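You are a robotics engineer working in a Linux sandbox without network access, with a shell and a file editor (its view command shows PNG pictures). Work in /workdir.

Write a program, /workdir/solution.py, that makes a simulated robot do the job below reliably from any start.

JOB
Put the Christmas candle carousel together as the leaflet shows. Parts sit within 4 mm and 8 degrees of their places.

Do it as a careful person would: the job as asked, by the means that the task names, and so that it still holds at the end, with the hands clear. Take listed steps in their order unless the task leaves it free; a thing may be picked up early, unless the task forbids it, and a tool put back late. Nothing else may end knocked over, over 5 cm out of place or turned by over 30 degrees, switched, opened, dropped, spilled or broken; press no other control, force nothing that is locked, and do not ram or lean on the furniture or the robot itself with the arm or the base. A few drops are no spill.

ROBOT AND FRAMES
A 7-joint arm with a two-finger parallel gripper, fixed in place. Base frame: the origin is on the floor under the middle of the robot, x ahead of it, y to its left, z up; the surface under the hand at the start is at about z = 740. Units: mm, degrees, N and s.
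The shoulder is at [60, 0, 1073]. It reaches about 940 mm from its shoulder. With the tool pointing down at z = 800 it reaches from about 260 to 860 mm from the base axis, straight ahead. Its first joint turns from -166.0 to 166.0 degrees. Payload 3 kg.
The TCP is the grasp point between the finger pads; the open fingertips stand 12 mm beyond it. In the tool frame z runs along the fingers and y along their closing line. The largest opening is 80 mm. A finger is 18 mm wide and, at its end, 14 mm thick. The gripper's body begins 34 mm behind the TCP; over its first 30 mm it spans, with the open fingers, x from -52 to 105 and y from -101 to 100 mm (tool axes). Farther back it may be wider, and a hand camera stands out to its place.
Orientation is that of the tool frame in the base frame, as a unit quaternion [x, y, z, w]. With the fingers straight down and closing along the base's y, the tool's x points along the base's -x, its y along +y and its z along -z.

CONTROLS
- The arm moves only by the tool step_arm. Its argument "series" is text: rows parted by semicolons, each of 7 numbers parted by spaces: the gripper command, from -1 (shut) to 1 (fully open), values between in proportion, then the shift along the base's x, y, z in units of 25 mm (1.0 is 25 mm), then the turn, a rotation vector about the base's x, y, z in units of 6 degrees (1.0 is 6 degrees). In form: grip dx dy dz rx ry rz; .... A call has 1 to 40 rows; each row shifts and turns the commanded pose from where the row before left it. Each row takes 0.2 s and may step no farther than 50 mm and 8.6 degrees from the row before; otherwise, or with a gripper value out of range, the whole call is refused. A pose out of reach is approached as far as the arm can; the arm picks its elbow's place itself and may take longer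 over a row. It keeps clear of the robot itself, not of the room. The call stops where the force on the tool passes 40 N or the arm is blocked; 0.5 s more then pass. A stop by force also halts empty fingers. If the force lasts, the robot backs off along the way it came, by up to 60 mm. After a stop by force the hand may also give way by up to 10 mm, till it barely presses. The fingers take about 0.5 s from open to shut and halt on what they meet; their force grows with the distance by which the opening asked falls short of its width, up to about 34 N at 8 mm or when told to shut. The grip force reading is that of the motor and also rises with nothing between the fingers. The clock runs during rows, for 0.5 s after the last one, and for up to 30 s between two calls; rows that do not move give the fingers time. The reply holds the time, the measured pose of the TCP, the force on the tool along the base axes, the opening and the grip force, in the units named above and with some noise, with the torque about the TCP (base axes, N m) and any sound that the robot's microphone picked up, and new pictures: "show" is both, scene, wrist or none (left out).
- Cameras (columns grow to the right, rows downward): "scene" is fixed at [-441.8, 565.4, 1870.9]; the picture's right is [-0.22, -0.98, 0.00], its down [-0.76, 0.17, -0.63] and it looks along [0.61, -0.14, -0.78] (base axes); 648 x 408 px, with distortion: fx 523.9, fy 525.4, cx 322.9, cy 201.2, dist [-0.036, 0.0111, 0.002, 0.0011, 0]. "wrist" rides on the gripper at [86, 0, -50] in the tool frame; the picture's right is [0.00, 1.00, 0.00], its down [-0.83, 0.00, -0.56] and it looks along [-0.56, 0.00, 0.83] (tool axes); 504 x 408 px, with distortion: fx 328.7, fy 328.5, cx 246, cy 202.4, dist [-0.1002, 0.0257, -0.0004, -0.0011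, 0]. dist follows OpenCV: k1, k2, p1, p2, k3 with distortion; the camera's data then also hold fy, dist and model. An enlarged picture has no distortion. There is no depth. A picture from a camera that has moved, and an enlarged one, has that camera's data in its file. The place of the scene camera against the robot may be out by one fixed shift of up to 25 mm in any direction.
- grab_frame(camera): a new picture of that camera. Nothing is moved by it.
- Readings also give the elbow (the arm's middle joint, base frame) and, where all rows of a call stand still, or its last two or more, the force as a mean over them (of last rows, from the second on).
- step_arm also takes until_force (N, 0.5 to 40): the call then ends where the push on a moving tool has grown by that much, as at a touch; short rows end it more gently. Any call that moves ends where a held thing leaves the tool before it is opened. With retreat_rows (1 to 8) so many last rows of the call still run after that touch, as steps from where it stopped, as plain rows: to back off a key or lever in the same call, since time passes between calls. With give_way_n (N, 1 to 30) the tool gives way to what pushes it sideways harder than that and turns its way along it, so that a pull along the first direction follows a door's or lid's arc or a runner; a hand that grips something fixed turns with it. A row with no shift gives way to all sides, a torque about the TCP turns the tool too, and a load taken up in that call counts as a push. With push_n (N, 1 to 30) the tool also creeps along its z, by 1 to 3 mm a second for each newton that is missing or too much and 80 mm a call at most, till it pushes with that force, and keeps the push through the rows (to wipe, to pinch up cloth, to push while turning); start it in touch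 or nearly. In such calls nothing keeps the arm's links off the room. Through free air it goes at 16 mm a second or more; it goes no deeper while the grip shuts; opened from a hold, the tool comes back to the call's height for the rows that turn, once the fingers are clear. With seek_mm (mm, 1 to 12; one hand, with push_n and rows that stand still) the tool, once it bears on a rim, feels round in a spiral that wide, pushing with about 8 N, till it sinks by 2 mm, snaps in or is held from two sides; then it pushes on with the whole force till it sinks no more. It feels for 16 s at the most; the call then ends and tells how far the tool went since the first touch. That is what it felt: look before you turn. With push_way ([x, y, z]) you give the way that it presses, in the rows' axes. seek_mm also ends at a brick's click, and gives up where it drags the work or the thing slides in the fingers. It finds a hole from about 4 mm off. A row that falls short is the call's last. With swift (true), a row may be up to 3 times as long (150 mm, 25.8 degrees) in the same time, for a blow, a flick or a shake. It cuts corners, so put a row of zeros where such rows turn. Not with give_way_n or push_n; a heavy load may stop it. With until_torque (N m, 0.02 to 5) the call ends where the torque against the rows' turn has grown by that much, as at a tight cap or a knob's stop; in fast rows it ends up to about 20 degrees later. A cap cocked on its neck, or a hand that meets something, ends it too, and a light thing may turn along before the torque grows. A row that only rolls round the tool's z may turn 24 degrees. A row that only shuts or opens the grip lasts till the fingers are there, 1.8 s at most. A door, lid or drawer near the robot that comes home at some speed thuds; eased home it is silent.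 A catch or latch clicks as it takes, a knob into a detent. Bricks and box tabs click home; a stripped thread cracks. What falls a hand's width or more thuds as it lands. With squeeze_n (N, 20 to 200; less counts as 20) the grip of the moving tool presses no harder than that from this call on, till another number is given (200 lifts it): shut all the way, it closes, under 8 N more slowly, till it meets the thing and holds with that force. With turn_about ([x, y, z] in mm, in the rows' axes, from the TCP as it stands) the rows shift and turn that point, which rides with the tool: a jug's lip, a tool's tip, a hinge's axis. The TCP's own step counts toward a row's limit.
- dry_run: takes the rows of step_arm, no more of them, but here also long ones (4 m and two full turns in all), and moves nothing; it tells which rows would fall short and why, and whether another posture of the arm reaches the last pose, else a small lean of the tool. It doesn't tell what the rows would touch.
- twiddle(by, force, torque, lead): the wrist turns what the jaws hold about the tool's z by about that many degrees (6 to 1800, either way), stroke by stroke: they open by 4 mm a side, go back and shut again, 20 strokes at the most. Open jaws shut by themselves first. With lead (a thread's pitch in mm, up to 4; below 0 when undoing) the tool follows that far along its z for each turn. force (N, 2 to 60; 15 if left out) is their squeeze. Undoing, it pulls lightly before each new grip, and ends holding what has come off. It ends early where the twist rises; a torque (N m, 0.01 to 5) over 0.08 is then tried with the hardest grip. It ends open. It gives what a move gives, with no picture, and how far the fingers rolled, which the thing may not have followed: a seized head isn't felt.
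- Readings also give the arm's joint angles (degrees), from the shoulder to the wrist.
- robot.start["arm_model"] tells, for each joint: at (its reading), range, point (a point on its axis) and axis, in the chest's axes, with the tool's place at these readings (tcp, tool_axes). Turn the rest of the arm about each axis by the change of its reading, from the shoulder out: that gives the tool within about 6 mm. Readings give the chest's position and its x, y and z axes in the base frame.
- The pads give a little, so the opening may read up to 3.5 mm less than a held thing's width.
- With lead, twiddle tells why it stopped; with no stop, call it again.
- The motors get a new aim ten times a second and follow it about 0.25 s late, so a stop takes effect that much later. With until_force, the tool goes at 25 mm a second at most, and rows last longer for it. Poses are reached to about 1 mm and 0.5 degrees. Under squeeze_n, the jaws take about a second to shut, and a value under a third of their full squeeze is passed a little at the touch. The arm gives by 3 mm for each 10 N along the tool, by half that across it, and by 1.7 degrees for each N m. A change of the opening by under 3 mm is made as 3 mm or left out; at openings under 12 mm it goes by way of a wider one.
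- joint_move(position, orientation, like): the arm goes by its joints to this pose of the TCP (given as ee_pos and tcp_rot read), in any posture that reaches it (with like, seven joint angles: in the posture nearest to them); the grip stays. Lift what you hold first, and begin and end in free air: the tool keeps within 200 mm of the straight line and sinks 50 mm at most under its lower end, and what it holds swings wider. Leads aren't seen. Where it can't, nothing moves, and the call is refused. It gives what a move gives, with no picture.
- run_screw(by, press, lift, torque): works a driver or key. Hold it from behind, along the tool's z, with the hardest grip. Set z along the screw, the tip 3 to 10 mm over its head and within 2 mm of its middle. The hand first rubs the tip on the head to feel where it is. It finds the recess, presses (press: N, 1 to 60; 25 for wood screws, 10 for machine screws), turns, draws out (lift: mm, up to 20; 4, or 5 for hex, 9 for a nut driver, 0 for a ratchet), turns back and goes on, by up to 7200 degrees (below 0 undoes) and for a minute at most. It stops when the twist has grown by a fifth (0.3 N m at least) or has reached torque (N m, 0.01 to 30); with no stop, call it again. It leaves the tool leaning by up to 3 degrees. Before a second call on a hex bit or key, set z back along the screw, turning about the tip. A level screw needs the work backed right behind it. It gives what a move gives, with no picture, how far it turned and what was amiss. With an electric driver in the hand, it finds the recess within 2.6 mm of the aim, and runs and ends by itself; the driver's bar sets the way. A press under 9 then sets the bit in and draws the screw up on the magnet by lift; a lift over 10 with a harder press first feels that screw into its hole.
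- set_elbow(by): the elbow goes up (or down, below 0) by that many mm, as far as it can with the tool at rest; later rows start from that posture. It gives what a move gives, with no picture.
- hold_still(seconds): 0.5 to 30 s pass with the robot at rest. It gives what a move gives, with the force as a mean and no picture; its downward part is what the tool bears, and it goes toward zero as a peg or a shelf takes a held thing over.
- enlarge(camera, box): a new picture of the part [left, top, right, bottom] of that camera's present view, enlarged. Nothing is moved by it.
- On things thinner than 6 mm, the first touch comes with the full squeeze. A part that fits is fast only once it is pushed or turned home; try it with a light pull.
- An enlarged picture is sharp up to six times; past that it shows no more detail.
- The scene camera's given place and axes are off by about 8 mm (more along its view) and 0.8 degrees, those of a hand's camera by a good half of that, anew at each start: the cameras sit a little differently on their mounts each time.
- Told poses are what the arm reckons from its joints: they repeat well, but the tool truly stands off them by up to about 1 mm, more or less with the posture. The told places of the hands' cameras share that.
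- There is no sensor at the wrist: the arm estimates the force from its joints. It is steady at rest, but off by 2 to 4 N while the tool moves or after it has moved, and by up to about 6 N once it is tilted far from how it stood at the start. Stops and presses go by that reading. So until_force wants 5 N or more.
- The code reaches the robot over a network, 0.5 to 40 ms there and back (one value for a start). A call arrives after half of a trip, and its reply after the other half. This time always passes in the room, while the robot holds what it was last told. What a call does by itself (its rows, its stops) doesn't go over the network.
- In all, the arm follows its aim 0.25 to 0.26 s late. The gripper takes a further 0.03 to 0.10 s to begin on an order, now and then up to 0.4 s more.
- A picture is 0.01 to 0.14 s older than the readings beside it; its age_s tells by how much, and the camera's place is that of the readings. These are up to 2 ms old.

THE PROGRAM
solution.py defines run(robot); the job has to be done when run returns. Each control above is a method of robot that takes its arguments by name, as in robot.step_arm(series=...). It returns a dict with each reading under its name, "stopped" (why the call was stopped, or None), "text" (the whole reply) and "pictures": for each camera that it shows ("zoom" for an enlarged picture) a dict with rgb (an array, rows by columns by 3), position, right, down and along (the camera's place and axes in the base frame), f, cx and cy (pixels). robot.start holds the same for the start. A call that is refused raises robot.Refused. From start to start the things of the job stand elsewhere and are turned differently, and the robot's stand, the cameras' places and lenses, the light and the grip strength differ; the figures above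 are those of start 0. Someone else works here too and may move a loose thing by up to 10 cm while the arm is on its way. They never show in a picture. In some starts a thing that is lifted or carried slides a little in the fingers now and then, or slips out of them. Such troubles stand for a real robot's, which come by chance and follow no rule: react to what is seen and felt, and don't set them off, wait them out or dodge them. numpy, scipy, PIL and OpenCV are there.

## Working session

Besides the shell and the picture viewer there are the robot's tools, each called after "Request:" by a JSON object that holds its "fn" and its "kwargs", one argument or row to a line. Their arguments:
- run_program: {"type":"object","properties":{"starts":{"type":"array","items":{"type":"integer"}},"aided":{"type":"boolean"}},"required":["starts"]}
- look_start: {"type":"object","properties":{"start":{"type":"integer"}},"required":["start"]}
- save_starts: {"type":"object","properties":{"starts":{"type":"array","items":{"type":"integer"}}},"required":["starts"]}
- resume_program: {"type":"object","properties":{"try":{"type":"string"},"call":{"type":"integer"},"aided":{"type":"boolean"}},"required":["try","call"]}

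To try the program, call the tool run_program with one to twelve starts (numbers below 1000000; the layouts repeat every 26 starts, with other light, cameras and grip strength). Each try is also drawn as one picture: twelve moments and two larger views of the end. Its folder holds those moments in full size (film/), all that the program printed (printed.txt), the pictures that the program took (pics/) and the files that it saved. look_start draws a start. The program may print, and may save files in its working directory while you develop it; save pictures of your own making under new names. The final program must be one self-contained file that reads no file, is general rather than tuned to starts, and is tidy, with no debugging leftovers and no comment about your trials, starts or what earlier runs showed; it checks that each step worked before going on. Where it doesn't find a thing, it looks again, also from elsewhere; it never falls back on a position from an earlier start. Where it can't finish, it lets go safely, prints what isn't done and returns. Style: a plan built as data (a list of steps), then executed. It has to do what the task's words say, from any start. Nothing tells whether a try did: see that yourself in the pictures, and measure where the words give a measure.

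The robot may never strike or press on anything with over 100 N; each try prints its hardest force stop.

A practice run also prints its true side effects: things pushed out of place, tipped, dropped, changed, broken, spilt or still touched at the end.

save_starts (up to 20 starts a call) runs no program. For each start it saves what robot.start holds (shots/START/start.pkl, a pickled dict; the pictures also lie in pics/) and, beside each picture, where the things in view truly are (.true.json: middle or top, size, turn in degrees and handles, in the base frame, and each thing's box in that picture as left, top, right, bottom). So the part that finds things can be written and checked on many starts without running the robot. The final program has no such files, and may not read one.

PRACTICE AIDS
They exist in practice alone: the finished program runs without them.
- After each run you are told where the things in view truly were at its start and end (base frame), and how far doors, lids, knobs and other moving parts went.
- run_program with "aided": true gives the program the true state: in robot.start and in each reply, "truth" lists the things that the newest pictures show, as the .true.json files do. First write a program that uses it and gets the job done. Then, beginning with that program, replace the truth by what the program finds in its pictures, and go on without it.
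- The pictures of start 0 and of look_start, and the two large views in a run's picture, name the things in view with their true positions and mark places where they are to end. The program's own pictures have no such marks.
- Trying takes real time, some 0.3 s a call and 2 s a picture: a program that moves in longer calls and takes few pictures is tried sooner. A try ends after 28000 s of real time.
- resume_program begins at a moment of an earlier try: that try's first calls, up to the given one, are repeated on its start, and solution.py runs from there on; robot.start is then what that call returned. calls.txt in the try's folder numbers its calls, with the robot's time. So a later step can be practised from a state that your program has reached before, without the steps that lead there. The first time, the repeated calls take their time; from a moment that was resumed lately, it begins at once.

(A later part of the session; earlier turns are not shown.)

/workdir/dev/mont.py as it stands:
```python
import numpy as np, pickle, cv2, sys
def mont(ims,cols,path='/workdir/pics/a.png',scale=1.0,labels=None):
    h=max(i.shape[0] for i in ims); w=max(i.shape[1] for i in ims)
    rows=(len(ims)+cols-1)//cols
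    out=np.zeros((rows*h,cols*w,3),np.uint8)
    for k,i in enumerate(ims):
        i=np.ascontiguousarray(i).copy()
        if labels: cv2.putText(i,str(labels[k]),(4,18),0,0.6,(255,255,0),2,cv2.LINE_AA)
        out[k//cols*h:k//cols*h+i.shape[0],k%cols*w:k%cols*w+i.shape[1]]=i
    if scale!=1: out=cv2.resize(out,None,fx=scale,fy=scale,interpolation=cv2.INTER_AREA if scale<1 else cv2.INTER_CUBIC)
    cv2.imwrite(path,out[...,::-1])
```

```bash
cd /workdir/dev; cat p5_plan.py
```

```text
# ---------------------------------------------------------------- room to move

# Boxes that enclose the hand behind the fingers: x, y and z ranges in the tool's frame.
BODY = [(-20, 20, -101, 101, -48, -34), (-25, 25, -101, 101, -75, -48), (-31, 31, -101, 101, -112, -75),
        (-52, -18, -18, 18, -81, -44), (74, 109, -13, 13, -83, -52), (20, 80, -5, 5, -97, -68),
        (-44, 44, -44, 44, -170, -108), (-25, 25, -87, -44, -150, -112)]
WANTED_GAPS = np.array([4.] * 4 + [12.] * len(BODY))
HOVER = 70.


def hand(opening):
    side = opening / 2
    finger = [(-9, 9, side, side + 14, -7, 12), (-11, 11, side + 2, side + 25, -34, -7)]
    return np.reshape(finger + [(a, b, -d, -c, e, f) for a, b, c, d, e, f in finger] + BODY, (-1, 3, 2))


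def heights(tool, boxes):
    return tool[2, 3] - TABLE + (boxes * tool[2, :3, None]).min(2).sum(1)


def above(tool, height):
    """The pose drawn back as steeply upward as the plane of the fingers allows."""
    return shift(*height * unit(Z - tool[2, 1] * tool[:3, 1])) @ tool


class Room:
    """Things as obstacles for the hand, its load and the arm."""

    def __init__(self, arm, things):
        self.arm, self.points = arm, np.vstack([np.zeros(3)] + [thing.cloud for thing in things])
        self.tree = cKDTree(self.points)

    def hand_gaps(self, tool, boxes, within):
        points = apply(inverse(tool), self.points[((self.points - tool[:3, 3]) ** 2).sum(1) < (190 + within) ** 2])
        low, high = boxes[..., 0], boxes[..., 1]
        points = points[((points > low.min(0) - within) & (points < high.max(0) + within)).all(1), None]
        gaps = np.linalg.norm(np.maximum(np.maximum(low - points, points - high), 0), axis=2)
        return np.minimum(gaps.min(0, initial=within), heights(tool, boxes))

    def arm_gaps(self, joints):
        centres, radii = self.arm.balls(joints)
        return (np.minimum(self.tree.query(centres)[0], centres[..., 2] - TABLE) - radii).min(1)

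    def gap(self, points):
        return self.tree.query(points, distance_upper_bound=100)[0].min(initial=100)

    def costs(self, tools, opening, strict=1.):
        """How awkward it is to come down to each pose: infinite where there is no reach or no room.

        `strict` scales the margins, so that a plan survives small changes while it is carried out.
        """
        tools, boxes, costs = np.reshape(tools, (-1, 4, 4)), hand(opening), np.full(len(tools), np.inf)
        least, margin = strict / 4, 8 * strict
        some = np.flatnonzero([(heights(tool, boxes) >= least * WANTED_GAPS).all() for tool in tools])
        if not len(some):
            return costs
        joints, reached = self.arm.solve(tools[some], margin=margin)
        reached &= self.arm.solve([above(tool, HOVER) for tool in tools[some]], joints, margin)[1]
        costs[some] = np.where(reached & (self.arm_gaps(joints) > 5 * strict), self.arm.strain(joints), np.inf)
        for i in np.flatnonzero(costs < np.inf):
            shares = np.ones(len(boxes))
            for height in (0, 12, 25, 45, 70, 110, 160, 220):
                shares = np.minimum(shares, self.hand_gaps(above(tools[i], height), boxes, 12) / WANTED_GAPS)
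                if shares.min() < least:
                    break
            costs[i] += (1 / shares - 1).sum() if shares.min() >= least else np.inf
        return costs

    def passable(self, path, opening, load):
        """Whether a path of joint angles keeps well clear; `load` holds points in the tool's frame."""
        boxes = hand(opening)
        return self.arm_gaps(path).min() > 15 and all(
            self.hand_gaps(tool, boxes, 25).min() >= 25 and self.gap(apply(tool, load)) > 25
            and apply(tool, load)[:, 2].min() > TABLE + 45 for tool in self.arm.forward(path)[0])


# ---------------------------------------------------------------- grips

# `pose` is the tool's pose in the frame of the part.
Grip = namedtuple('Grip', 'pose width opening squeeze cost')

# Heights and widths of the places where each round part can be held; the first is the best for fitting it.
STEMS = {'turntable': [(125, 8), (95, 8), (65, 8)], 'snowman': [(38, 21), (27, 21), (10, 26.5)],
         'tree': [(31, 24), (14, 29)], 'candle': [(48, 14), (32, 14), (14, 14)],
         'post': [(86, 19), (50, 18.6), (12, 22)], 'hub': [(15, 58)]}
TILTS = (0, 12, -12, 24, -24, 36, -36, 46, -46, 56)


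def downward(x, y, z, yaw, tilt):
    return shift(x, y, z) @ turn(Z, yaw) @ DOWN @ turn(Y, tilt)


def tip_depth(tilt):
    """How far the fingertips' lowest corner lies below the TCP."""
    return 12 * np.cos(np.radians(tilt)) + 9 * abs(np.sin(np.radians(tilt)))


def fitting_grips(kind):
    """Grips from the part's top, with which it can be put in its seat."""
    if kind.shape is VANE:
        return [Grip(downward(2, 0, 12 + tip_depth(tilt), yaw, tilt), 9.4, 18, 34, abs(tilt) / 6)
                for tilt in TILTS[:5] for yaw in (0, 180)]
    if kind.shape is BRIDGE:
        return [Grip(downward(34, 0, 2 + tip_depth(tilt), 0, tilt), 28, 44, 34, abs(tilt) / 12)
                for tilt in TILTS if tilt > -20]
    height, width = STEMS[kind.name][0]
    ways = [(tilt, 0) for tilt in TILTS] + [(tilt, 6 * np.sign(tilt)) for tilt in TILTS if abs(tilt) > 30]
    return [Grip(turn(Z, yaw) @ downward(short, 0, max(height, 2 + tip_depth(tilt)), 0, tilt),
                 width, width + 15 - abs(short), 34, abs(tilt) / 15 + abs(short) / 2)
            for tilt, short in ways for yaw in range(0, 360 // kind.fold, 15)]


# Other places by which a vane can be pinched: closing axis, middle and width in its frame, and an added cost.
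BLADE_FRAME = shift(z=10) @ turn(X, BLADE_PITCH)
ENDS = [(Z, (1, 0, 2), 32, 0)]
OTHER_PINCHES = [
    (Y, (2, 0, 14), 9.4, 2), (X, (2, -2.5, 16), 18, 3), (X, (0, 0, -9), 8.8, 3), (X, (0, -1.5, -12), 8.8, 4),
    *((BLADE_FRAME[:3, 2], apply(BLADE_FRAME, (x, side * x / 7, 0)), 2.4, 4) for x in (45, 65) for side in (-1, 1))]


def pinches(thing, places):
    """Grips of a thing as it lies: square to each place, or more upright so that the fingers clear the table."""
    grips, edges = [], apply(thing.pose, thing.shape.edges[:, :3])
    for axis, point, width, cost in places:
        closing, anchor = thing.pose[:3, :3] @ axis, apply(thing.pose, point)
        slope = np.degrees(np.arcsin(np.clip(closing[2], -1, 1)))
        rolls = {np.sign(slope) * max(abs(slope) - skew, 0) for skew in (0, 15, 32)}
        offsets = product(range(-6, 7, 2), (6, 8)) if axis is X else [(0, 6), (0, 9)]
        for roll, side, tilt, (aside, depth) in product([r for r in rolls if abs(r) < 35], (0, 180), TILTS, offsets):
            skew = abs(slope - roll)
            opening = width + (14 if skew > 5 or width > 20 else 11)
            tool = (shift(*anchor) @ turn(Z, bearing(closing) - 90) @ turn(X, roll) @ downward(0, 0, 0, side, tilt)
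                    @ shift(np.clip(tilt / 5, -4, 4) + aside, 0, -depth))
            tool = above(tool, max(0, 1.5 - heights(tool, hand(opening)[:4]).min()))
            x, _, z = apply(inverse(tool), anchor)
            points = apply(inverse(tool), edges)
            pinched = edges[(np.abs(points[:, 0]) < 10) & (points[:, 2] < 13)] @ closing
            if abs(x) < 7.5 and z < 10.5 and pinched.size and np.ptp(pinched) < width + 1.5:
                grips.append(Grip(inverse(thing.pose) @ tool, width, opening, 20 if thing.shape is VANE else 34,
                                  cost + abs(tilt) / 12 + skew / 6 + abs(aside) / 4 + (depth - 6) / 3))
    return grips


def tipping_axis(thing):
    """The level axis, in a thing's frame, about which it leans."""
    return unit(np.cross(thing.pose[2, :3], Z))


def tipped(thing, angle):
    """The thing's resting pose if it leaned the same way as it does, but by this angle."""
    return resting(thing.shape, turn(tipping_axis(thing), angle))


def all_pinches(thing):
    if thing.shape is VANE:
        return pinches(thing, ENDS + OTHER_PINCHES)
    if thing.shape is BRIDGE:
        edge = 7 * np.sign(thing.pose[2, 1])
        return pinches(thing, [place for x in (0, 34, -34, 60, -60)
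                               for place in ((Z, (x, edge, 6), 12, abs(x) / 30), (Y, (x, 0, 6), 28, abs(x) / 30))])
    axis = tipping_axis(thing)
    return pinches(thing, [(axis, (0, 0, height), width, k) for k, (height, width) in enumerate(STEMS[thing.kind.name])])


def all_grips(thing):
    if lean(thing.pose) < 3 and thing.shape is not VANE:
        return fitting_grips(thing.kind)
    return all_pinches(thing) + (fitting_grips(thing.kind) if lean(thing.pose) < 40 else [])


def direct_grips(thing):
    """Grips with which a part can go from where it lies to its seat."""
    if lean(thing.pose) < 40:
        return fitting_grips(thing.kind)
    return all_pinches(thing) if thing.kind.name in STEMS else []


# ---------------------------------------------------------------- choosing the next move

# A goal is a pose in which a part is let go, and the one in which it then rests; only a seat has a holder.
Goal = namedtuple('Goal', 'pose lands holder cost')
Move = namedtuple('Move', 'cost thing spin grip goals')

BLADE_EDGE = apply(BLADE_FRAME, [(*corner, -1.2) for corner in BLADE[:2]])
ON_EDGE = (shift(*BLADE_EDGE[0]) @ turn(unit(BLADE_EDGE[1] - BLADE_EDGE[0]), BLADE_PITCH - 90)
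           @ shift(*-BLADE_EDGE[0]))
# Places round the vane rack where a blade can lie flat on it with its block hanging over.
LEDGES = [turn(Z, side) @ shift(x, y, RACK_TOP) @ turn(Z, yaw) @ BLADE_FLAT for side in (0, 180)
          for x, y, yaw in [(-171, 0, -7)] + [(x, -41.5, yaw) for x in range(-125, 126, 25) for yaw in (83, 93)]]
# A vane that lies rolled by between two angles: the rolls in which it may be let go, the one in which it then
# comes to rest, and the cost of what is left to do, unless it is only to be taken by its ends.
VANE_TIPS = [(120, 215, (-112, -118, -124), -90, 0), (40, 120, (0, 6, 12), -40, 4), (40, 120, (145, 135), 152, 12)]


class Planner:
    """Finds the easiest way to take a part and to put it down again."""

    def __init__(self, arm, world):
        self.arm, self.world, self.failed = arm, world, []

    def room(self, *leave, finished=False):
        """The known things as obstacles; `finished` adds the carousel as it is going to stand."""
        things = [thing for thing in self.world.things if thing not in leave]
        if finished:
            poses = {'base': self.world.all('base')[0].pose}
            for step in PLAN:
                things += [Thing(KINDS[step.part], poses[step.holder] @ seat) for seat in step.seats]
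                poses[step.part] = things[-1].pose
        return Room(self.arm, things)

    def seats(self, step):
        return [Goal(shift(z=step.short) @ seat @ spin, seat @ spin, self.world.all(step.holder)[0], 0)
                for seat in self.world.seats(step) for spin in spins(KINDS[step.part])]

    @staticmethod
    def goal_costs(room, goals, grip, strict=1.):
        tools = [goal.pose @ grip.pose for goal in goals]
        return room.costs(tools, grip.width + 7, strict) + [goal.cost for goal in goals]

    def moves(self, thing, grips, goals):
        """The best move of the thing to one of the goals, as a list that is empty if there is none."""
        if not grips or not goals:
            return []
        turns = spins(thing.kind) if lean(thing.pose) < 40 else [EYE]
        ways = list(product(grips, turns))
        tools = np.array([thing.pose @ spin @ grip.pose for grip, spin in ways])
        takes = np.array([grip.cost for grip, _ in ways], float)
        for failed in self.failed:
            takes += [8 * (distance(tool, failed) < 8 and angle_between(tool, failed) < 20) for tool in tools]
        here, there = self.room(), self.room(thing)
        for opening in {grip.opening for grip in grips}:
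            some = [i for i, (grip, _) in enumerate(ways) if grip.opening == opening]
            takes[some] += here.costs(tools[some], opening)
        takes = takes.reshape(len(grips), -1)
        best = Move(np.inf, *[None] * 4)
        for i in np.argsort(takes.min(1)):
            hopeful = [goal for goal in goals if takes[i].min() + goal.cost < best.cost]
            if hopeful:
                cost = takes[i].min() + self.goal_costs(there, hopeful, grips[i]).min()
                if cost < best.cost:
                    best = Move(cost, thing, turns[takes[i].argmin()], grips[i], goals)
        return [best] if best.thing else []

    def ledges(self, vane, seats, release):
        """Goals from which a vane comes to lie on the flat of its blade, where it can be taken for a seat."""
        racks, room = self.world.all('vane rack'), self.room(vane)
        others = self.room(vane, *racks)
        flats = [rack.pose @ ledge for rack in racks for ledge in LEDGES
                 if others.gap(apply(rack.pose @ ledge, VANE.cloud)) > 12]
        costs = np.min([room.costs([flat @ grip.pose for flat in flats], grip.opening) + grip.cost
                        + self.goal_costs(room, seats, grip).min(initial=np.inf if seats else 0)
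                        for grip in fitting_grips(vane.kind)[:6]], 0)
        return [Goal(shift(z=.7) @ flat @ release, flat, None, cost) for flat, cost in zip(flats, costs) if cost < np.inf]

    @staticmethod
    def ease(room, thing):
        """The cost of the easiest grip with which the thing can go on toward its seat."""
        grips = fitting_grips(thing.kind) if lean(thing.pose) < 40 else pinches(thing, ENDS)
        return min((room.costs([thing.pose @ spin @ grip.pose for spin in spins(thing.kind)], grip.opening).min()
                    + grip.cost for grip in grips if grip.cost < 2.5), default=np.inf)

    def clearings(self, thing, rest, step):
        """Poses of a thing in the widest clearings near it, turned in steps of so many degrees."""
        room = self.room(thing, finished=True)
        spots = GRID[::8, ::8][shrink(self.world.top, 20)[::8, ::8] > 0]
        spots = spots[np.abs(np.linalg.norm(spots - self.arm.shoulder[:2], axis=1) - 550) < 170]
        merits = (np.minimum(cKDTree(room.points[:, :2]).query(spots)[0], 110)
                  - np.linalg.norm(spots - thing.middle[:2], axis=1) / 15)
        poses = [on_table(*spot, yaw) @ shift(*-apply(rest, thing.shape.middle)[:2]) @ rest
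                 for spot, yaw in product(spots[np.argsort(-merits)[:4]], range(0, 360, step))]
        return [pose for pose in poses if room.gap(apply(pose, thing.shape.cloud)) > 25]

    def free_spots(self, thing):
        """Goals on the bare table where the thing is easy to take again.

        A thing that has fallen over need only be turned so far that it tips the rest of the way.
        """
        room, goals = self.room(thing, finished=True), []
        tips = [(thing.kind.rests[0], [], 0)]
        if thing.shape is VANE:
            roll = np.degrees(np.arctan2(*thing.pose[2, 1:3])) % 360
            tips += [(lying_vane(lands), [*map(lying_vane, releases)], cost)
                     for low, high, releases, lands, cost in VANE_TIPS if low < roll <= high]
        else:
            angles = [angle for angle in range(thing.kind.steady, 10, -10) if angle < lean(thing.pose) - 20]
            tips += [(thing.kind.rests[0], [tipped(thing, angle) for angle in angles[::-1]], 0)]
        for rest, leans, extra in tips:
            releases = [(shift(z=height) @ pose, 1 + k + height / 4) for k, pose in enumerate(leans)
                        for height in (.3, 8, 16, 24)] or [(shift(z=.3) @ rest, 0)]
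            for pose in self.clearings(thing, rest, 30):
                ease = extra or self.ease(room, Thing(thing.kind, pose))
                goals += [Goal(pose @ inverse(rest) @ release, pose, None, ease + cost) for release, cost in releases]
        return [goal for goal in goals if goal.cost < np.inf]

    def lying_spots(self, thing):
        """Goals where a fallen part lies free, with its top toward the robot, so that it can be stood up."""
        falls = thing.kind.falls if lean(thing.pose) > 40 else []
        poses = [pose for fall in falls for pose in self.clearings(thing, tipped(thing, lean(fall)), 30)
                 if unit(pose[:2, 2]) @ unit(self.arm.shoulder[:2] - pose[:2, 3]) > .7]
        return [Goal(shift(z=height) @ pose, pose, None, height) for pose in poses for height in (.3, 5)]

    def any_spots(self, thing):
        """Goals on the bare table for a thing that leans as it does now, best a quarter turn on."""
        return [Goal(shift(z=height) @ pose, pose, None, height + abs(angle_between(pose, thing.pose) - 90) / 15)
                for pose in self.clearings(thing, resting(thing.shape, frame(axes=thing.pose[:3, :3])), 45)
                for height in (0, 8, 20, 40)]

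    def moves_to_ledge(self, thing, seats):
        """Moves that turn a vane from its side onto the flat of its blade."""
        if thing.shape is not VANE or thing.pose[2, 1] > -.85:
            return []
        return self.moves(thing, pinches(thing, ENDS), self.ledges(thing, seats, ON_EDGE))

    def moves_aside(self, thing):
        """Moves that put a thing where it is easier to take."""
        if thing.shape is VANE and lean(thing.pose) < 55:
            return self.moves(thing, all_grips(thing), self.ledges(thing, [], EYE))
        return (self.moves(thing, all_grips(thing), self.free_spots(thing))
                or self.moves(thing, all_grips(thing), self.lying_spots(thing)))

    def neighbours(self, things):
        """The loose parts that stand close to any of these things."""
        return [other for step in PLAN for other in self.world.loose(step.part) if other not in things
                and any(np.linalg.norm(other.middle - thing.middle) < 130 for thing in things)]

    def boxed_in(self):
        """The loose parts that will be hard to take once the carousel stands."""
        now, then = self.room(), self.room(finished=True)
        return [thing for thing in self.world.loose('bridge') + self.world.loose('vane')
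                if self.ease(then, thing) >= self.ease(now, thing) + 3]

    def next_move(self, step):
        """A move to a seat if there is one, or else one that makes such a move possible; hard parts go first."""
        loose, seats = self.world.loose(step.part), self.seats(step)
        loose = [thing for thing in loose if any(distance(thing.pose, seat.lands) < 25 for seat in seats)] or loose
        hard = [thing for thing in self.boxed_in() if thing in loose] if len(loose) > 1 else []
        ways = (lambda thing: self.moves(thing, direct_grips(thing), seats),
                lambda thing: self.moves_to_ledge(thing, seats),
                self.moves_aside,
                lambda thing: self.moves(thing, all_grips(thing), self.any_spots(thing)))
        for things, way in [*product((hard, loose), ways), (self.neighbours(loose), self.moves_aside)]:
            moves = [move for thing in things for move in way(thing)]
            if moves:
                return min(moves, key=lambda move: move.cost)
        raise Trouble(f'no {step.part} can be taken', loose[0].middle[:2] if loose else None)
```

```bash
cd /workdir/dev; cat p6_job.py
```

```text
# ---------------------------------------------------------------- the job

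# Views of the table: degrees off its middle, distance from the shoulder, slant and distance of the camera.
SURVEY = [(side, 480, 8, 440) for side in (45, 15, -15, -45)] + [(side, 760, 24, 460) for side in (-36, -12, 12, 36)]
SECOND_SURVEY = [(side, radius, 35, 420) for radius, sides in ((560, range(-54, 55, 27)), (800, range(45, -46, -18)))
                 for side in sides]
# Views of one place: heading, slant and distance of the camera.
ROUND_BASE = [(0, 34, 330), (-100, 34, 330), (-100, 10, 260), (0, 10, 260), (150, 10, 260), (150, 34, 330)]
ROUND_POINT = [(-110, 28, 380), (0, 10, 380), (110, 28, 380)]
# Offsets with which a part is tried in its seat; the first axis is the one along which the camera judges worst.
NUDGES = [(0, 0), (1.4, 0), (-1.4, 0), (0, 1.4), (0, -1.4), (2.8, 0), (-2.8, 0)]
# Shares of a thing's edges that must be found for it to count as seen, and as seen well.
SEEN, GOOD = .4, .6


class Job:
    """Carries out the steps, looking before and after each move."""

    def __init__(self, robot):
        self.arm, self.world = Arm(robot), World()
        self.planner = Planner(self.arm, self.world)
        self.load = self.grip = self.held = None
        self.examined = []
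        wrist = View(robot.start['pictures']['wrist'], self.arm.pose, self.arm.opening)
        self.camera = inverse(wrist.tool) @ wrist.pose
        self.heading = self.table_heading(View(robot.start['pictures']['scene'], self.arm.pose, self.arm.opening))

    def table_heading(self, scene):
        scene.sort_colours(table_tint([scene]))
        _, labels, sizes, _ = cv2.connectedComponentsWithStats(np.uint8(scene.colours['table']))
        top = scene.ground()[labels == 1 + sizes[1:, cv2.CC_STAT_AREA].argmax()]
        return bearing(cv2.minAreaRect(np.float32(top))[0] - self.arm.shoulder[:2])

    def lost(self, thing, text):
        """Forgets where a thing is, and gives the trouble to raise."""
        self.world.things.remove(thing)
        self.world.mistakes.append((thing.kind, thing.pose))
        return Trouble(f'the {thing.kind.name} {text}', thing.middle[:2])

    # ---- moving

    def check_load(self):
        if self.load and self.arm.now['stopped']:
            self.arm.wait(1)
        if self.load and self.arm.opening < min(self.grip.width / 2, 3):
            thing, self.load = self.load, None
            raise self.lost(thing, 'slipped out of the fingers')

    def carried(self):
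        """Points of the load in the tool's frame."""
        return apply(self.load.local, self.load.shape.cloud[::3]) if self.load else np.zeros((1, 3))

    def line(self, tool, speed=150., **options):
        free = self.arm.line(tool, speed, **options)
        self.check_load()
        return free

    def raised(self, tool, joints, lift):
        """A reachable pose that much higher, drawn toward the shoulder or turned if need be, with its joint angles."""
        inward = unit((self.arm.shoulder - tool[:3, 3]) * (1, 1, 0))
        poses = [shift(*lift * (Z + share * inward)) @ tool @ turn(Z, angle)
                 for angle in (0, 10, -10) for share in (0, .2, .4, .7)]
        joints, reached = self.arm.solve(poses, joints, margin=2)
        return (poses[reached.argmax()], joints[reached.argmax()]) if reached.any() else (None, None)

    def travel(self, tool):
        """Goes to a pose on the lowest way that clears everything."""
        arm, room, load = self.arm, self.planner.room(self.load), self.carried()
        ends = [(arm.aim, arm.joints), (tool, arm.solve([tool], margin=3)[0][0])]
        lowest = [min(heights(pose, hand(arm.opening)).min(), apply(pose, load)[:, 2].min() - TABLE)
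                  for pose, _ in ends]
        for level in range(70, 400, 40):
            (first, start), (last, end) = (self.raised(*end, max(0, level - low)) for end, low in zip(ends, lowest))
            if first is not None and last is not None and room.passable(between(start, end, 3), arm.opening, load):
                break
        else:
            raise Trouble('there is no clear way')
        arrived = distance(first, arm.aim) < 1 or self.line(first)
        for joints in np.linspace(start, end, int(np.abs(end - start)[:6].max() / 50) + 2)[1:]:
            arrived = arrived and arm.swing(joints)
            self.check_load()
        if not arrived or distance(tool, arm.aim) > 1 and not self.line(tool):
            raise Trouble('the arm was stopped on its way')

    # ---- looking

    def look(self):
        """Takes a picture, and sees in it how the load lies in the hand."""
        view = View(self.arm.picture(), self.arm.pose, self.arm.opening)
        view.pose = view.pose @ self.world.mount
        self.check_load()
        if self.load:
            self.sight_load(view)
            view.near.append((self.load.shape, self.load.pose))
        return view if self.world.tint is None else self.world.take_in(view)

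    def look_at(self, target, heading, slant, reach):
        """Pictures of a point, from as near the given side as the arm can get: one, or none."""
        heading += bearing(target - self.arm.shoulder)
        tools = [shift(*target) @ turn(Z, heading + aside) @ turn(Y, -slant - more)
                 @ frame((0, 0, reach + farther), np.c_[Y, X, -Z]) @ inverse(self.camera)
                 for farther in (0, 100) for more in (0, 12, 24) for aside in (0, 25, -25, 60, -60)]
        joints, reached = self.arm.solve(tools)
        room = self.planner.room(self.load)
        for tool, angles in zip(np.array(tools)[reached], joints[reached]):
            if room.passable(angles[None], 80, self.carried()):
                self.travel(tool)
                if not self.load and self.arm.jaws < 79:
                    self.arm.grip(80)
                return [self.look()]
        return []

    def look_round(self, target, ways):
        return [view for way in ways for view in self.look_at(target, *way)]

    def sweep(self, places):
        centre = on_table(*self.arm.shoulder[:2], self.heading)
        return [view for side, radius, slant, reach in places
                for view in self.look_at(apply(centre @ turn(Z, side), (radius, 0, 0)), 0, slant, reach)]

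    def survey(self):
        """Finds the table and the base, calibrates the camera on the base, and then finds the rest."""
        world = self.world
        world.things, world.mount = [], EYE
        self.line(shift(z=max(0, TABLE + 350 - self.arm.aim[2, 3])) @ self.arm.aim)
        views = self.sweep(SURVEY)
        world.map_table(views)
        for name in ('base', 'leaflet', 'turntable'):
            world.find(KINDS[name], views)
        close = [view for base in world.all('base') for view in self.look_round(base.middle, ROUND_BASE)]
        if not close or not world.calibrate(close):
            return False
        views += close
        for view in views:
            view.pose = view.pose @ world.mount
        world.things = world.all('base')
        world.map_table(views)
        if not world.find_all(views, fallen=False):
            world.find_all(views + self.sweep(SECOND_SURVEY))
        return True

    def search(self, place):
        """Looks round a place, and then all over the table, until nothing is missing."""
        views = self.look_round(np.r_[place, TABLE + 10], ROUND_POINT)
        for places in (SURVEY, SECOND_SURVEY):
            if views and self.world.update(views):
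                return
            views += self.sweep(places)
        self.world.update(views)

    def first_doubt(self, place):
        """Whether a place has not been looked over for a doubt before."""
        new = all(np.linalg.norm(place - other) > 60 for other in self.examined)
        self.examined += [place] * new
        return new

    def check_room(self, view):
        """Raises a trouble where something unknown is seen round the hand."""
        if len(self.world.strays(view)):
            self.world.touch_up(view)
        for place in self.world.strays(view):
            if self.first_doubt(place):
                raise Trouble('something has been moved', place)

    def match(self, thing, views, spread, starts, pivot):
        """The best fit of a thing, with all that it carries, near its known pose."""
        shape, cover, fits = self.world.whole(thing), self.world.cover(*self.world.rigid(thing)), []
        for start in starts:
            pose = pivot @ start @ inverse(pivot) @ thing.pose
            fit = refine(shape, pose, views, spread, cover, pivot @ start, reaches=(12, 8, 5, 3, 2))
            fits.append(fit._replace(support=fit.support - (.02 + 6 / (fit.count + 6)) * bool(fits)))
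            if fits[0].support > GOOD:
                break
        return max(fits, key=lambda fit: fit.support)

    def sight(self, thing, *arguments):
        """Takes over the best fit if the pictures bear it out; gives its support."""
        fit = self.match(thing, *arguments)
        note('  sight', thing.kind.name, fit.pose, fit.support, fit.count)
        if fit.support > SEEN:
            thing.pose = fit.pose
        return fit.support

    def sight_loose(self, thing, view):
        starts = [shift(x, y) for x, y in ((0, 0), (5, 0), (-5, 0), (0, 5), (0, -5))]
        pivot = frame(thing.middle) @ turn(Z, bearing(thing.pose[:3, 0]))
        spread = [4, 4, 0, 0, 0, 5 * (thing.kind.fold != ROUND or lean(thing.pose) > 40)]
        if thing.shape is VANE:
            starts += [turn(axis, angle) for axis in (X, Z) for angle in (10, -10)]
            pivot[:3, 3], spread = thing.pose[:3, 3], [4, 4, .7, 2.5, 2, 5]
        support = self.sight(thing, [view], spread, starts, pivot)
        fill = self.world.fill(thing.shape, thing.pose, {view: self.world.evidence(thing.kind, view, thing)})
        if support <= SEEN or fill < -.1 or thing.shape is VANE and support < .55 and self.first_doubt(thing.middle[:2]):
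            raise self.lost(thing, 'is not where it was')
        if thing.shape in ROTORS:
            self.world.spin(thing, [view])

    def sight_load(self, view):
        """Fits the load close to where it was gripped, unless it has plainly slid."""
        load, tool = self.load, self.arm.pose
        down = tool[:3, :3].T @ -Z
        starts = [shift(*slide * down) @ turn(Y, angle) for slide in (0, 5, 10, 16) for angle in (0, 12, -12, 24, -24)]
        starts += [turn(X, roll) @ turn(Y, angle) for roll in (14, -14, 28, -28) for angle in (0, 10, -10)]
        slid = self.match(load, [view], [1.5, 1, 3, 3, 4, 3], starts, tool)
        load.local = self.held
        if slid.support > max(SEEN, self.sight(load, [view], [.6, .5, 1.5, 1.5, 1, 2], [EYE], tool) + .05):
            load.pose = slid.pose
            note('  slid', inverse(self.held) @ load.local, slid.support)
            self.held = load.local

    def sight_holder(self, holder, view):
        """Fits the thing that is to take a part, unless too little of it shows; tells whether it is still there."""
        if len(view.outline(holder.shape, holder.pose, self.world.cover(holder))[0]) < 80:
            return True
        if holder.shape in ROTORS:
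            self.world.spin(holder, [view])
        return self.sight(holder, [view], PLAY[holder.shape], [EYE], holder.pose) > SEEN

    def sight_fitted(self, thing, views):
        spread = [1.5, 1.5, 1, 2, 2, 5 * (thing.kind.fold != ROUND)]
        starts = [shift(z=height) for height in (0, 4, 8)]
        return self.sight(thing, views, spread, starts, frame(thing.pose[:3, 3])) > SEEN

    # ---- handling

    def take(self, move):
        """Picks a part up; declines if it is found too far from where the move was planned for."""
        arm, thing, grip = self.arm, move.thing, move.grip
        planned = thing.pose @ move.spin
        arm.grip(grip.opening)
        self.travel(above(planned @ grip.pose, HOVER))
        view = self.look()
        self.sight_loose(thing, view)
        self.check_room(view)
        thing.pose = like(thing.kind, thing.pose, planned)
        turned = rotation_between(planned, thing.pose)
        if distance(planned, thing.pose) > 6 or abs(turned[2]) > 10 or np.hypot(*turned[:2]) > 6:
            return False
        tool = turn(Z, turned[2]) @ planned @ grip.pose
        tool[:2, 3] = (thing.pose @ grip.pose)[:2, 3]
        if self.line(above(tool, 40)) and (self.line(tool, 25, until_force=10) or distance(tool, arm.pose) < 2.5):
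            if grip.width < 3:
                # The pads straighten a leaning blade, which would press its lower edge into the table.
                arm.grip(7, squeeze_n=grip.squeeze)
                self.line(shift(z=3) @ tool, 25)
            arm.grip(0, squeeze_n=grip.squeeze)
            note('  gripped', arm.opening, arm.pose)
            if max(grip.width - 4, 1) < arm.opening < grip.width + 5:
                thing.attach(arm)
                thing.local = shift(y=-(thing.local @ grip.pose)[1, 3]) @ thing.local
                self.load, self.grip, self.held = thing, grip, thing.local
                self.line(above(tool, 25), 50)
                self.line(above(tool, HOVER))
                self.look()
                return True
            arm.grip(grip.opening)
        self.planner.failed.append(tool)
        self.line(above(tool, HOVER))
        raise self.lost(thing, 'could not be gripped')

    def choose(self, goals):
        """The easiest goal for the part as it really lies in the hand, or None."""
        grip = self.grip._replace(pose=inverse(self.load.local))
        costs = self.planner.goal_costs(self.planner.room(self.load), goals, grip, strict=.5)
        return goals[costs.argmin()] if (costs < np.inf).any() else None

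    def let_go(self, pose):
        thing, self.load = self.load, None
        self.arm.grip(max(self.grip.width, self.arm.opening) + 7)
        thing.holder = None
        thing.pose = pose
        self.line(above(self.arm.aim, 25), 50)
        self.line(above(self.arm.aim, HOVER - 25))

    def set_down(self, goal):
        def tool(height):
            return shift(z=height) @ goal.pose @ inverse(self.load.local)

        self.travel(tool(45))
        self.check_room(self.look())
        if self.choose([goal]):
            self.line(tool(12))
            self.line(tool(0), 15, until_force=7)
            self.let_go(goal.lands)

    def insert(self, step, goal):
        """Puts the part in the hand in its seat, and sees where it has come to rest."""
        thing, holder = self.load, goal.holder
        seat = inverse(holder.pose) @ goal.lands

        def tool(height):
            return shift(z=height) @ holder.pose @ seat @ inverse(thing.local)

        def align():
            view, planned = self.look(), holder.pose @ seat
            if not self.sight_holder(holder, view) or distance(planned, holder.pose @ seat) > 10:
                raise Trouble(f'the {holder.kind.name} is not where it was', holder.pose[:2, 3])
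            return view

        def inside():
            return self.arm.pose[2, 3] - tool(step.short)[2, 3] < min(5, .45 * (step.depth - step.short))

        self.travel(tool(step.depth + 35))
        self.check_room(align())
        if not self.choose([goal._replace(pose=shift(z=step.short) @ holder.pose @ seat)]):
            return
        for nudge in NUDGES:
            self.line(tool(step.depth + 10), 25, until_force=12)
            offset = shift(*apply(turn(Z, bearing(align().pose[:3, 1])), (*nudge, 0)))
            if self.line(offset @ tool(step.depth + 3), 25, until_force=12):
                self.line(offset @ tool(step.short), 15, until_force=7)
                if not inside() and holder.shape is BASE:
                    note('  seek', self.arm.pose[2, 3] - tool(step.short)[2, 3])
                    self.arm.seek()
            note('  inserted', self.arm.pose[2, 3] - tool(step.short)[2, 3], np.array(nudge), np.array(self.arm.now['ft_force']), self.arm.pose)
            if inside():
                break
        else:
            self.line(tool(step.depth + 35), 60)
            self.unload()
            raise Trouble(f'the {step.part} does not go in', holder.pose[:2, 3])
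        self.let_go(holder.pose @ seat)
        views = [self.look()]
        self.sight_holder(holder, views[0])
        thing.pose = holder.pose @ seat @ (DROOP if thing.shape is VANE else EYE)
        if not (self.sight_fitted(thing, views) and self.seat_of(thing, step) is not None):
            if not self.sight_fitted(thing, views + self.look_round(thing.middle, ROUND_POINT)):
                raise self.lost(thing, 'is not in its seat')
        if thing.shape in ROTORS:
            self.world.spin(thing, views)

    def seat_of(self, thing, step, slack=1.):
        """The empty seat in which a loose part rests, or None."""
        for seat in self.world.seats(step):
            if distance(seat, thing.pose) < 12 and slack == 1: note('  seat', distance(seat, thing.pose), lean(inverse(seat) @ thing.pose))
            if distance(seat, thing.pose) < 4 * slack and lean(inverse(seat) @ thing.pose) < 8 * slack:
                return seat
        return None

    def press(self, vane, seat):
        """Pushes a vane home with the shut fingers, since pulling it would lift the hub."""
        tools = [seat @ downward(4, 0, 29.5, yaw, 0) for yaw in (0, 180)]
        tool = tools[self.planner.room(*self.world.family(self.world.all('hub')[0]), vane).costs(tools, 0).argmin()]
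        self.arm.grip(0, squeeze_n=20)
        self.travel(above(tool, 40))
        self.line(tool, 15, until_force=6)
        note('press', self.arm.pose[2, 3] - tool[2, 3])
        self.line(above(tool, HOVER), 60)
        vane.pose = seat

    def unload(self):
        """Puts the part in the hand down, if possible where it is easy to take again."""
        planner, thing = self.planner, self.load
        goal = self.choose(planner.free_spots(thing))
        if not goal and thing.shape is VANE:
            goal = self.choose(planner.ledges(thing, [], EYE))
        goal = goal or self.choose(planner.any_spots(thing))
        if not goal:
            raise Trouble(f'there is no place for the {thing.kind.name}')
        note('unload', goal.pose)
        self.set_down(goal)

    def carry_out(self, move, step=None):
        """Takes a part and brings it to the best of the move's goals."""
        tool = move.thing.pose @ move.spin @ move.grip.pose
        note('move', move.thing.kind.name, move.grip.width, move.cost, move.thing.pose, 'tool', tool)
        if self.take(move):
            if not self.choose(move.goals):
                self.planner.failed.append(tool)
            self.deliver(move.goals, step)

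    def deliver(self, goals, step):
        goal = self.choose(goals)
        if not goal:
            self.unload()
        elif goal.holder:
            self.insert(step, goal)
        else:
            self.set_down(goal)

    # ---- steps; each of these makes one move and tells whether its aim has been reached

    def clear(self):
        """Puts aside the parts that the carousel would box in."""
        if self.load:
            self.unload()
            return False
        for thing in self.planner.boxed_in():
            for move in self.planner.moves_aside(thing):
                self.carry_out(move)
                return False
        return True

    def advance(self, step):
        for thing in self.world.loose(step.part):
            seat = self.seat_of(thing, step, slack=3)
            if seat is not None and self.seat_of(thing, step) is None and thing.shape is VANE and not self.load:
                self.press(thing, seat)
            if self.seat_of(thing, step) is not None:
                thing.pose = seat @ (DROOP if thing.shape is VANE else turn(Z, bearing((inverse(seat) @ thing.pose)[:3, 0])))
                thing.attach(self.world.all(step.holder)[0])
                print(f'Fitted: {step.part}')
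        if self.load:
            self.deliver(self.planner.seats(step) if self.load.kind.name == step.part else [], step)
        elif self.world.seats(step):
            self.carry_out(self.planner.next_move(step), step)
        else:
            return True
        return False

    def inspect(self):
        """Looks at the carousel from all round, and forgets the parts that are not seen in their seats."""
        world, (base,) = self.world, self.world.all('base')
        views = self.look_round(base.middle + 70 * Z, ROUND_POINT)
        world.follow(views)
        for thing in world.family(base)[1:]:
            fit = world.settle(thing.kind, thing.pose, views, thing)
            note('inspect', thing.kind.name, fit.support, fit.count, distance(fit.pose, thing.pose))
            if fit.count > 60 and fit.support < .3 and world.family(thing) == [thing]:
                world.things.remove(thing)
        return True

    def persist(self, tries, action, *arguments):
        """Repeats an action until it reaches its aim, looking round after each trouble; tells whether it did."""
        place = None
        for _ in range(tries):
            try:
                if place is not None and self.world.all('base'):
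                    self.search(place)
                place = None
                if action(*arguments):
                    return True
            except Trouble as trouble:
                note('TROUBLE', trouble)
                print(f'Looking again: {trouble}')
                place = next(spot for spot in (trouble.place, place, self.arm.aim[:2, 3]) if spot is not None)
        return False

    def withdraw(self):
        """Puts down what the hand holds and lifts the hand clear."""
        if self.load:
            self.unload()
            return False
        if self.arm.aim[2, 3] < TABLE + 300:
            self.travel(on_table(*self.arm.shoulder[:2], self.heading) @ downward(450, 0, 350, 0, 0))
        return True


def run(robot):
    job = Job(robot)
    if job.persist(3, job.survey):
        job.persist(14, job.clear)
        for _ in range(2):
            if not all(job.persist(14 + 8 * len(step.seats), job.advance, step) for step in PLAN):
                break
            if job.persist(2, job.inspect) and not any(job.world.seats(step) for step in PLAN):
                break
    job.persist(5, job.withdraw)
    left = [step.part for step in PLAN if job.world.seats(step) or not job.world.all(step.holder)]
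    print(f'Not done: {", ".join(left)}' if left else 'The carousel is put together.')
```

```bash
cd /workdir/dev; cat hook.py build.py ed.py lg tr; cat lib.py
```

```text
# ---- development hooks
import pickle, time, traceback
np.set_printoptions(precision=2, suppress=True, linewidth=200)
OUT = []; LOG = []; SHOTS = []; CTX = {}
def fmt(a):
    if isinstance(a,np.ndarray) and a.shape==(4,4):
        y,p,r=Rotation.from_matrix(a[:3,:3]).as_euler('ZYX',degrees=True) if abs(a[2,0])<.9999 else (bearing(a[:3,2]),90,0)
        return f'({a[0,3]:.1f} {a[1,3]:.1f} {a[2,3]:.1f}|{y:.1f} {p:.1f} {r:.1f})'
    if isinstance(a,np.ndarray): return str(np.round(a,1))
    return f'{a:.2f}' if isinstance(a,(float,np.floating)) else str(a)
def note(*a): LOG.append(f"{CTX.get('calls',0):4d} "+' '.join(map(fmt,a)))
RNG=np.random.default_rng(); MOST=6
DROPS=dict(turntable=.3,snowman=.3,tree=.2,candle=.3,post=.3,bridge=.3,hub=.3,vane=.15)
class Spy:
    def __init__(s,r): s.r=r; s.start=r.start; s.Refused=r.Refused
    def __getattr__(s,k):
        f=getattr(s.r,k)
        def g(**kw):
            job=CTX.get('job'); held=job.load if job else None
            if held is not CTX.get('held'):
                CTX['held']=held; CTX['fuse']=RNG.integers(1,9) if held and RNG.random()<DROPS.get(held.kind.name,0) and CTX.get('drops',0)<MOST else 0
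            if held and CTX['fuse'] and k!='grab_frame':
                CTX['fuse']-=1
                if not CTX['fuse']:
                    CTX['drops']=CTX.get('drops',0)+1; CTX['calls']+=2
                    note('DROP',held.kind.name,held.pose)
                    s.r.step_arm(series=f'{min(1,(job.arm.opening+9)/40-1):.3f} 0 0 0 0 0 0'); s.r.step_arm(series='-1 0 0 0 0 0 0')
            CTX['calls']=CTX.get('calls',0)+1
            try: out=f(**kw)
            except s.Refused as e: note('REFUSED',k,str(e)[:200]); raise
            if out.get('stopped') and not kw.get('until_force'): note('STOP',k,out['stopped'],np.array(out['ee_pos']))
            elif out.get('stopped'): note('  stop',out['stopped'][8:18],np.array(out['ft_force']),np.array(out['ee_pos']))
            for line in out.get('text','').split('\n'):
                if 'sound' in line.lower() or 'heard' in line.lower(): note('SOUND',line[:150])
            if k=='grab_frame': CTX['truth']=out.get('truth'); CTX['pic']=out['pictures'][kw['camera']]
            return out
        return g
_look=Job.look
def look(self):
    try: return _look(self)
    finally:
        p=dict(CTX['pic']); p['rgb']=cv2.imencode('.png',p['rgb'])[1]
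        th=self.world.things
        SHOTS.append(dict(call=CTX['calls'],pic=p,pose=self.arm.pose,opening=self.arm.opening,joints=self.arm.joints,mount=self.world.mount,tint=self.world.tint,truth=CTX['truth'],
            things=[(t.kind.name,t.pose,'hand' if t.holder is self.arm else th.index(t.holder) if t.holder in th else None) for t in th]))
        note(f'  look #{len(SHOTS)-1}')
Job.look=look
_init=Job.__init__
def init(self,robot): _init(self,robot); CTX['job']=self
Job.__init__=init
_run=run
def run(robot):
    t=time.process_time(); t0=time.time()
    global print
    say=print; print=lambda *a: OUT.append(' '.join(map(str,a)))
    try: _run(Spy(robot))
    except Exception: OUT.append(traceback.format_exc()[-350:])
    print=say
    note('END cpu',time.process_time()-t,'wall',time.time()-t0)
    open('log.txt','w').write('\n'.join(LOG)+'\n')
    for k in range(0,min(len(SHOTS),320),80): pickle.dump(SHOTS[k:k+80],open(f'shots{k//80}.pkl','wb'))
    pickle.dump(dict(shots=[],top=CTX['job'].world.top,start={k:v for k,v in robot.start.items() if k!='pictures'}),open('shots.pkl','wb'))
    print(LOG[-1],'|',OUT[-1:],'| drops:',[l.split()[2] for l in LOG if l.split()[1]=='DROP'],'| troubles',sum(l.split()[1]=='TROUBLE' for l in LOG))
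import sys,re
src=''.join(open(f'/workdir/dev/{f}.py').read() for f in ('p0_head','p1_shapes','p2_see','p3_arm','p4_world','p5_plan','p6_job'))
if len(sys.argv)>1: src=re.sub(r'(?m)^ *(if [^\n]*: )?note\(.*\n','',src)
else: src+='\n\n'+open('/workdir/dev/hook.py').read()
open('/workdir/solution.py','w').write(src); compile(src,'solution.py','exec'); print(len(src.split('\n')),'lines')
def sub(f,a,b,n=1):
    s=open('/workdir/dev/'+f).read(); assert s.count(a)>=1,(f,a); open('/workdir/dev/'+f,'w').write(s.replace(a,b) if n==0 else s.replace(a,b,n))
def between(f,a,b,new):
    s=open('/workdir/dev/'+f).read(); i=s.index(a); j=s.index(b,i+1) if b else len(s); open('/workdir/dev/'+f,'w').write(s[:i]+new+s[j:])
#!/bin/bash
# lg RUN_START from to
awk -v a=$2 -v b=$3 '$1>=a && $1<=b' /workdir/runs/$1/log.txt | grep -v ' find ' | awk '/look #/{printf "%s ",$3; next}{print}' | cut -c1-${4:-135}
#!/bin/bash
# tr RUN_START : drops, troubles (repeats folded)
grep -E " (DROP|TROUBLE|STOP|REFUSED|SOUND|unload|forget) " /workdir/runs/$1/log.txt | awk '{k=$0; sub(/^ *[0-9]+ /,"",k); if(k==p){n++} else {if(n)printf " x%d",n+1; printf "\n%s",substr($0,1,100); n=0}; p=k} END{if(n)printf " x%d",n+1; print ""}' | sed 's/TROUBLE //' | head -${2:-40}
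import pickle, time, sys, os
from mont import mont
_D=os.path.dirname(os.path.abspath(__file__))
for _f in ('p0_head','p1_shapes','p2_see','p3_arm','p4_world','p5_plan','p6_job'):
    if os.path.exists(f'{_D}/{_f}.py'): exec(compile(open(f'{_D}/{_f}.py').read(),f'{_D}/{_f}.py','exec'))
np.set_printoptions(precision=2,suppress=True,linewidth=200)
def draw(view,items,k=2,cover=True):
    im=cv2.resize(view.rgb,None,fx=k,fy=k,interpolation=cv2.INTER_CUBIC)
    for i,(s,p) in enumerate(items):
        P,_=view.outline(s,p,[c for j,c in enumerate(items) if j!=i] if cover else [])
        for u in view.project(apply(p,P)): cv2.circle(im,tuple(np.round((u+.5)*k-.5).astype(int)),1 if k>1.5 else 0,[(0,255,0),(255,0,255),(0,255,255),(255,255,0)][i%4],-1)
    return im
def load(s):
    d=pickle.load(open(f'/workdir/runs/014_start{s}/shots.pkl','rb')); T=[]
    for t in d['truth']:
        if not any(u['centre']==t['centre'] for u in T): T.append(t)
    return d,T,[View(x['pic'],x['pose'],x['opening']) for x in d['S']]
SH={'carousel base':(BASE,28.3),'carousel turntable':(TURNTABLE,73.5),'wooden tree':(TREE,29),'wooden snowman':(SNOWMAN,24.5),'carousel post':(POST,52),'carousel candle':(CANDLE,35),'carousel bridge':(BRIDGE,6),'fan hub':(HUB,22.3),'fan vane':(VANE,0)}
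def truth_pose(t):
    sh,h=SH[t['name']]
    if sh is not VANE: return sh,shift(*t['centre'])@turn(Z,t['yaw'])@shift(z=-h)
    a=t['tilt']; R=turn(Y,-9.2)@turn(X,-90) if a>85 else turn(Y,-6.6)@turn(X,-79.7) if a>60 else turn(X,-28) if a>15 else turn(Y,a)
    return sh,shift(*t['centre'])@turn(Z,t['yaw'])@R@shift(-37.5,0,-2.5)
NOTES=[]
def fmt(a):
    if isinstance(a,np.ndarray) and a.shape==(4,4):
        y,p,r=Rotation.from_matrix(a[:3,:3]).as_euler('ZYX',degrees=True) if abs(a[2,0])<.9999 else (bearing(a[:3,2]),90,0)
        return f'({a[0,3]:.1f} {a[1,3]:.1f} {a[2,3]:.1f}|{y:.1f} {p:.1f} {r:.1f})'
    if isinstance(a,np.ndarray): return str(np.round(a,2))
    return f'{a:.2f}' if isinstance(a,(float,np.floating)) else str(a)
def note(*a): NOTES.append(' '.join(map(fmt,a)))
def check(W,T):
    out=[]
    for t in T:
        sh,P=truth_pose(t); c=[x for x in W.things if x.shape is sh]
        if not c: out.append(f"MISS {t['name']}"); continue
        x=min(c,key=lambda x:np.linalg.norm(x.middle-apply(P,sh.middle))); e=np.linalg.norm(x.middle-apply(P,sh.middle))
        a=min(angle_between(P,x.pose@turn(Z,k*360/x.kind.fold)) for k in range(x.kind.fold)) if x.kind.fold!=ROUND else abs(lean(P)-lean(x.pose))
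        if e>2.2 or a>3: out.append(f"{x.kind.name}@{t['centre'][:2]} t{t['tilt']} e{e:.1f} a{a:.0f}")
    return out
def topview(W,hl=(),k=.6,tools=()):
    im=np.full((int(1100*k),int(1600*k),3),40,np.uint8); px=lambda p:np.c_[(950-p[:,1])*k,(1050-p[:,0])*k].astype(int)
    for t in W.things:
        for u in px(t.cloud): cv2.circle(im,tuple(u),0,(255,80,80) if t in hl else (200,200,160) if t.holder is None else (120,200,255),-1)
    for T,o in tools:
        for b in hand(o): cv2.polylines(im,[cv2.convexHull(px(apply(T,list(product(*b)))))],True,(0,255,0))
    cv2.circle(im,tuple(px(np.array([[60,0]]))[0]),int(796*k),(90,90,90)); cv2.circle(im,tuple(px(np.array([[60,0]]))[0]),5,(255,255,0))
    return im
class Run:
    def __init__(s,name):
        import glob
        s.dir=glob.glob(f'/workdir/runs/{name}')[0]; d=pickle.load(open(s.dir+'/shots.pkl','rb')); s.shots=d['shots']; s.top=d['top']; s.start=d['start']
        for f in sorted(glob.glob(s.dir+'/shots?.pkl')): s.shots+=pickle.load(open(f,'rb'))
    def world(s,i):
        x=s.shots[i]; W=World(); W.top,W.tint,W.mount=s.top,x['tint'],x['mount']; W.things=[Thing(KINDS[n],p) for n,p,h in x['things']]
        for t,(n,p,h) in zip(W.things,x['things']):
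            if isinstance(h,int): t.attach(W.things[h])
        return W
    def view(s,i,mount=None):
        x=s.shots[i]; p=dict(x['pic']); p['rgb']=cv2.imdecode(p['rgb'],1); v=View(p,x['pose'],x['opening']); v.pose=v.pose@(x['mount'] if mount is None else mount)
        return s.world(i).take_in(v) if x['tint'] is not None else v
    def job(s,i):
        class R: pass
        r=R(); r.start=dict(s.start); x=s.shots[i]; j=Job.__new__(Job); j.arm=Arm(r); j.world=s.world(i); j.planner=Planner(j.arm,j.world); j.load=j.grip=j.held=None; j.examined=[]
        j.arm.now=dict(r.start,ee_pos=x['pose'][:3,3],tcp_rot=Rotation.from_matrix(x['pose'][:3,:3]).as_quat(),opening=x['opening']); j.arm.now['joint angles']=x['joints']; j.arm.aim=x['pose']
        for t,(n,p,h) in zip(j.world.things,x['things']):
            if h=='hand': t.attach(j.arm); j.load=t; j.held=t.local
        return j
    def show(s,idx,k=1.3,cols=3,over=True):
        mont([(draw(s.view(i),s.world(i).cover() if over else [],k))[::-1,::-1] for i in idx],cols,labels=list(idx))
def at(name,calls,k=1.2):
    r=Run(name); out=[]
    for c in calls:
        i=min(range(len(r.shots)),key=lambda i:abs(r.shots[i]['call']-c)); j=r.job(i)
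        im=draw(r.view(i),[(t.shape,t.pose) for t in j.world.things],k)[::-1,::-1].copy(); cv2.putText(im,f'{name[4:]} #{i} c{r.shots[i]["call"]}',(4,16),0,.55,(255,255,0),2); out.append(im)
    return out
```

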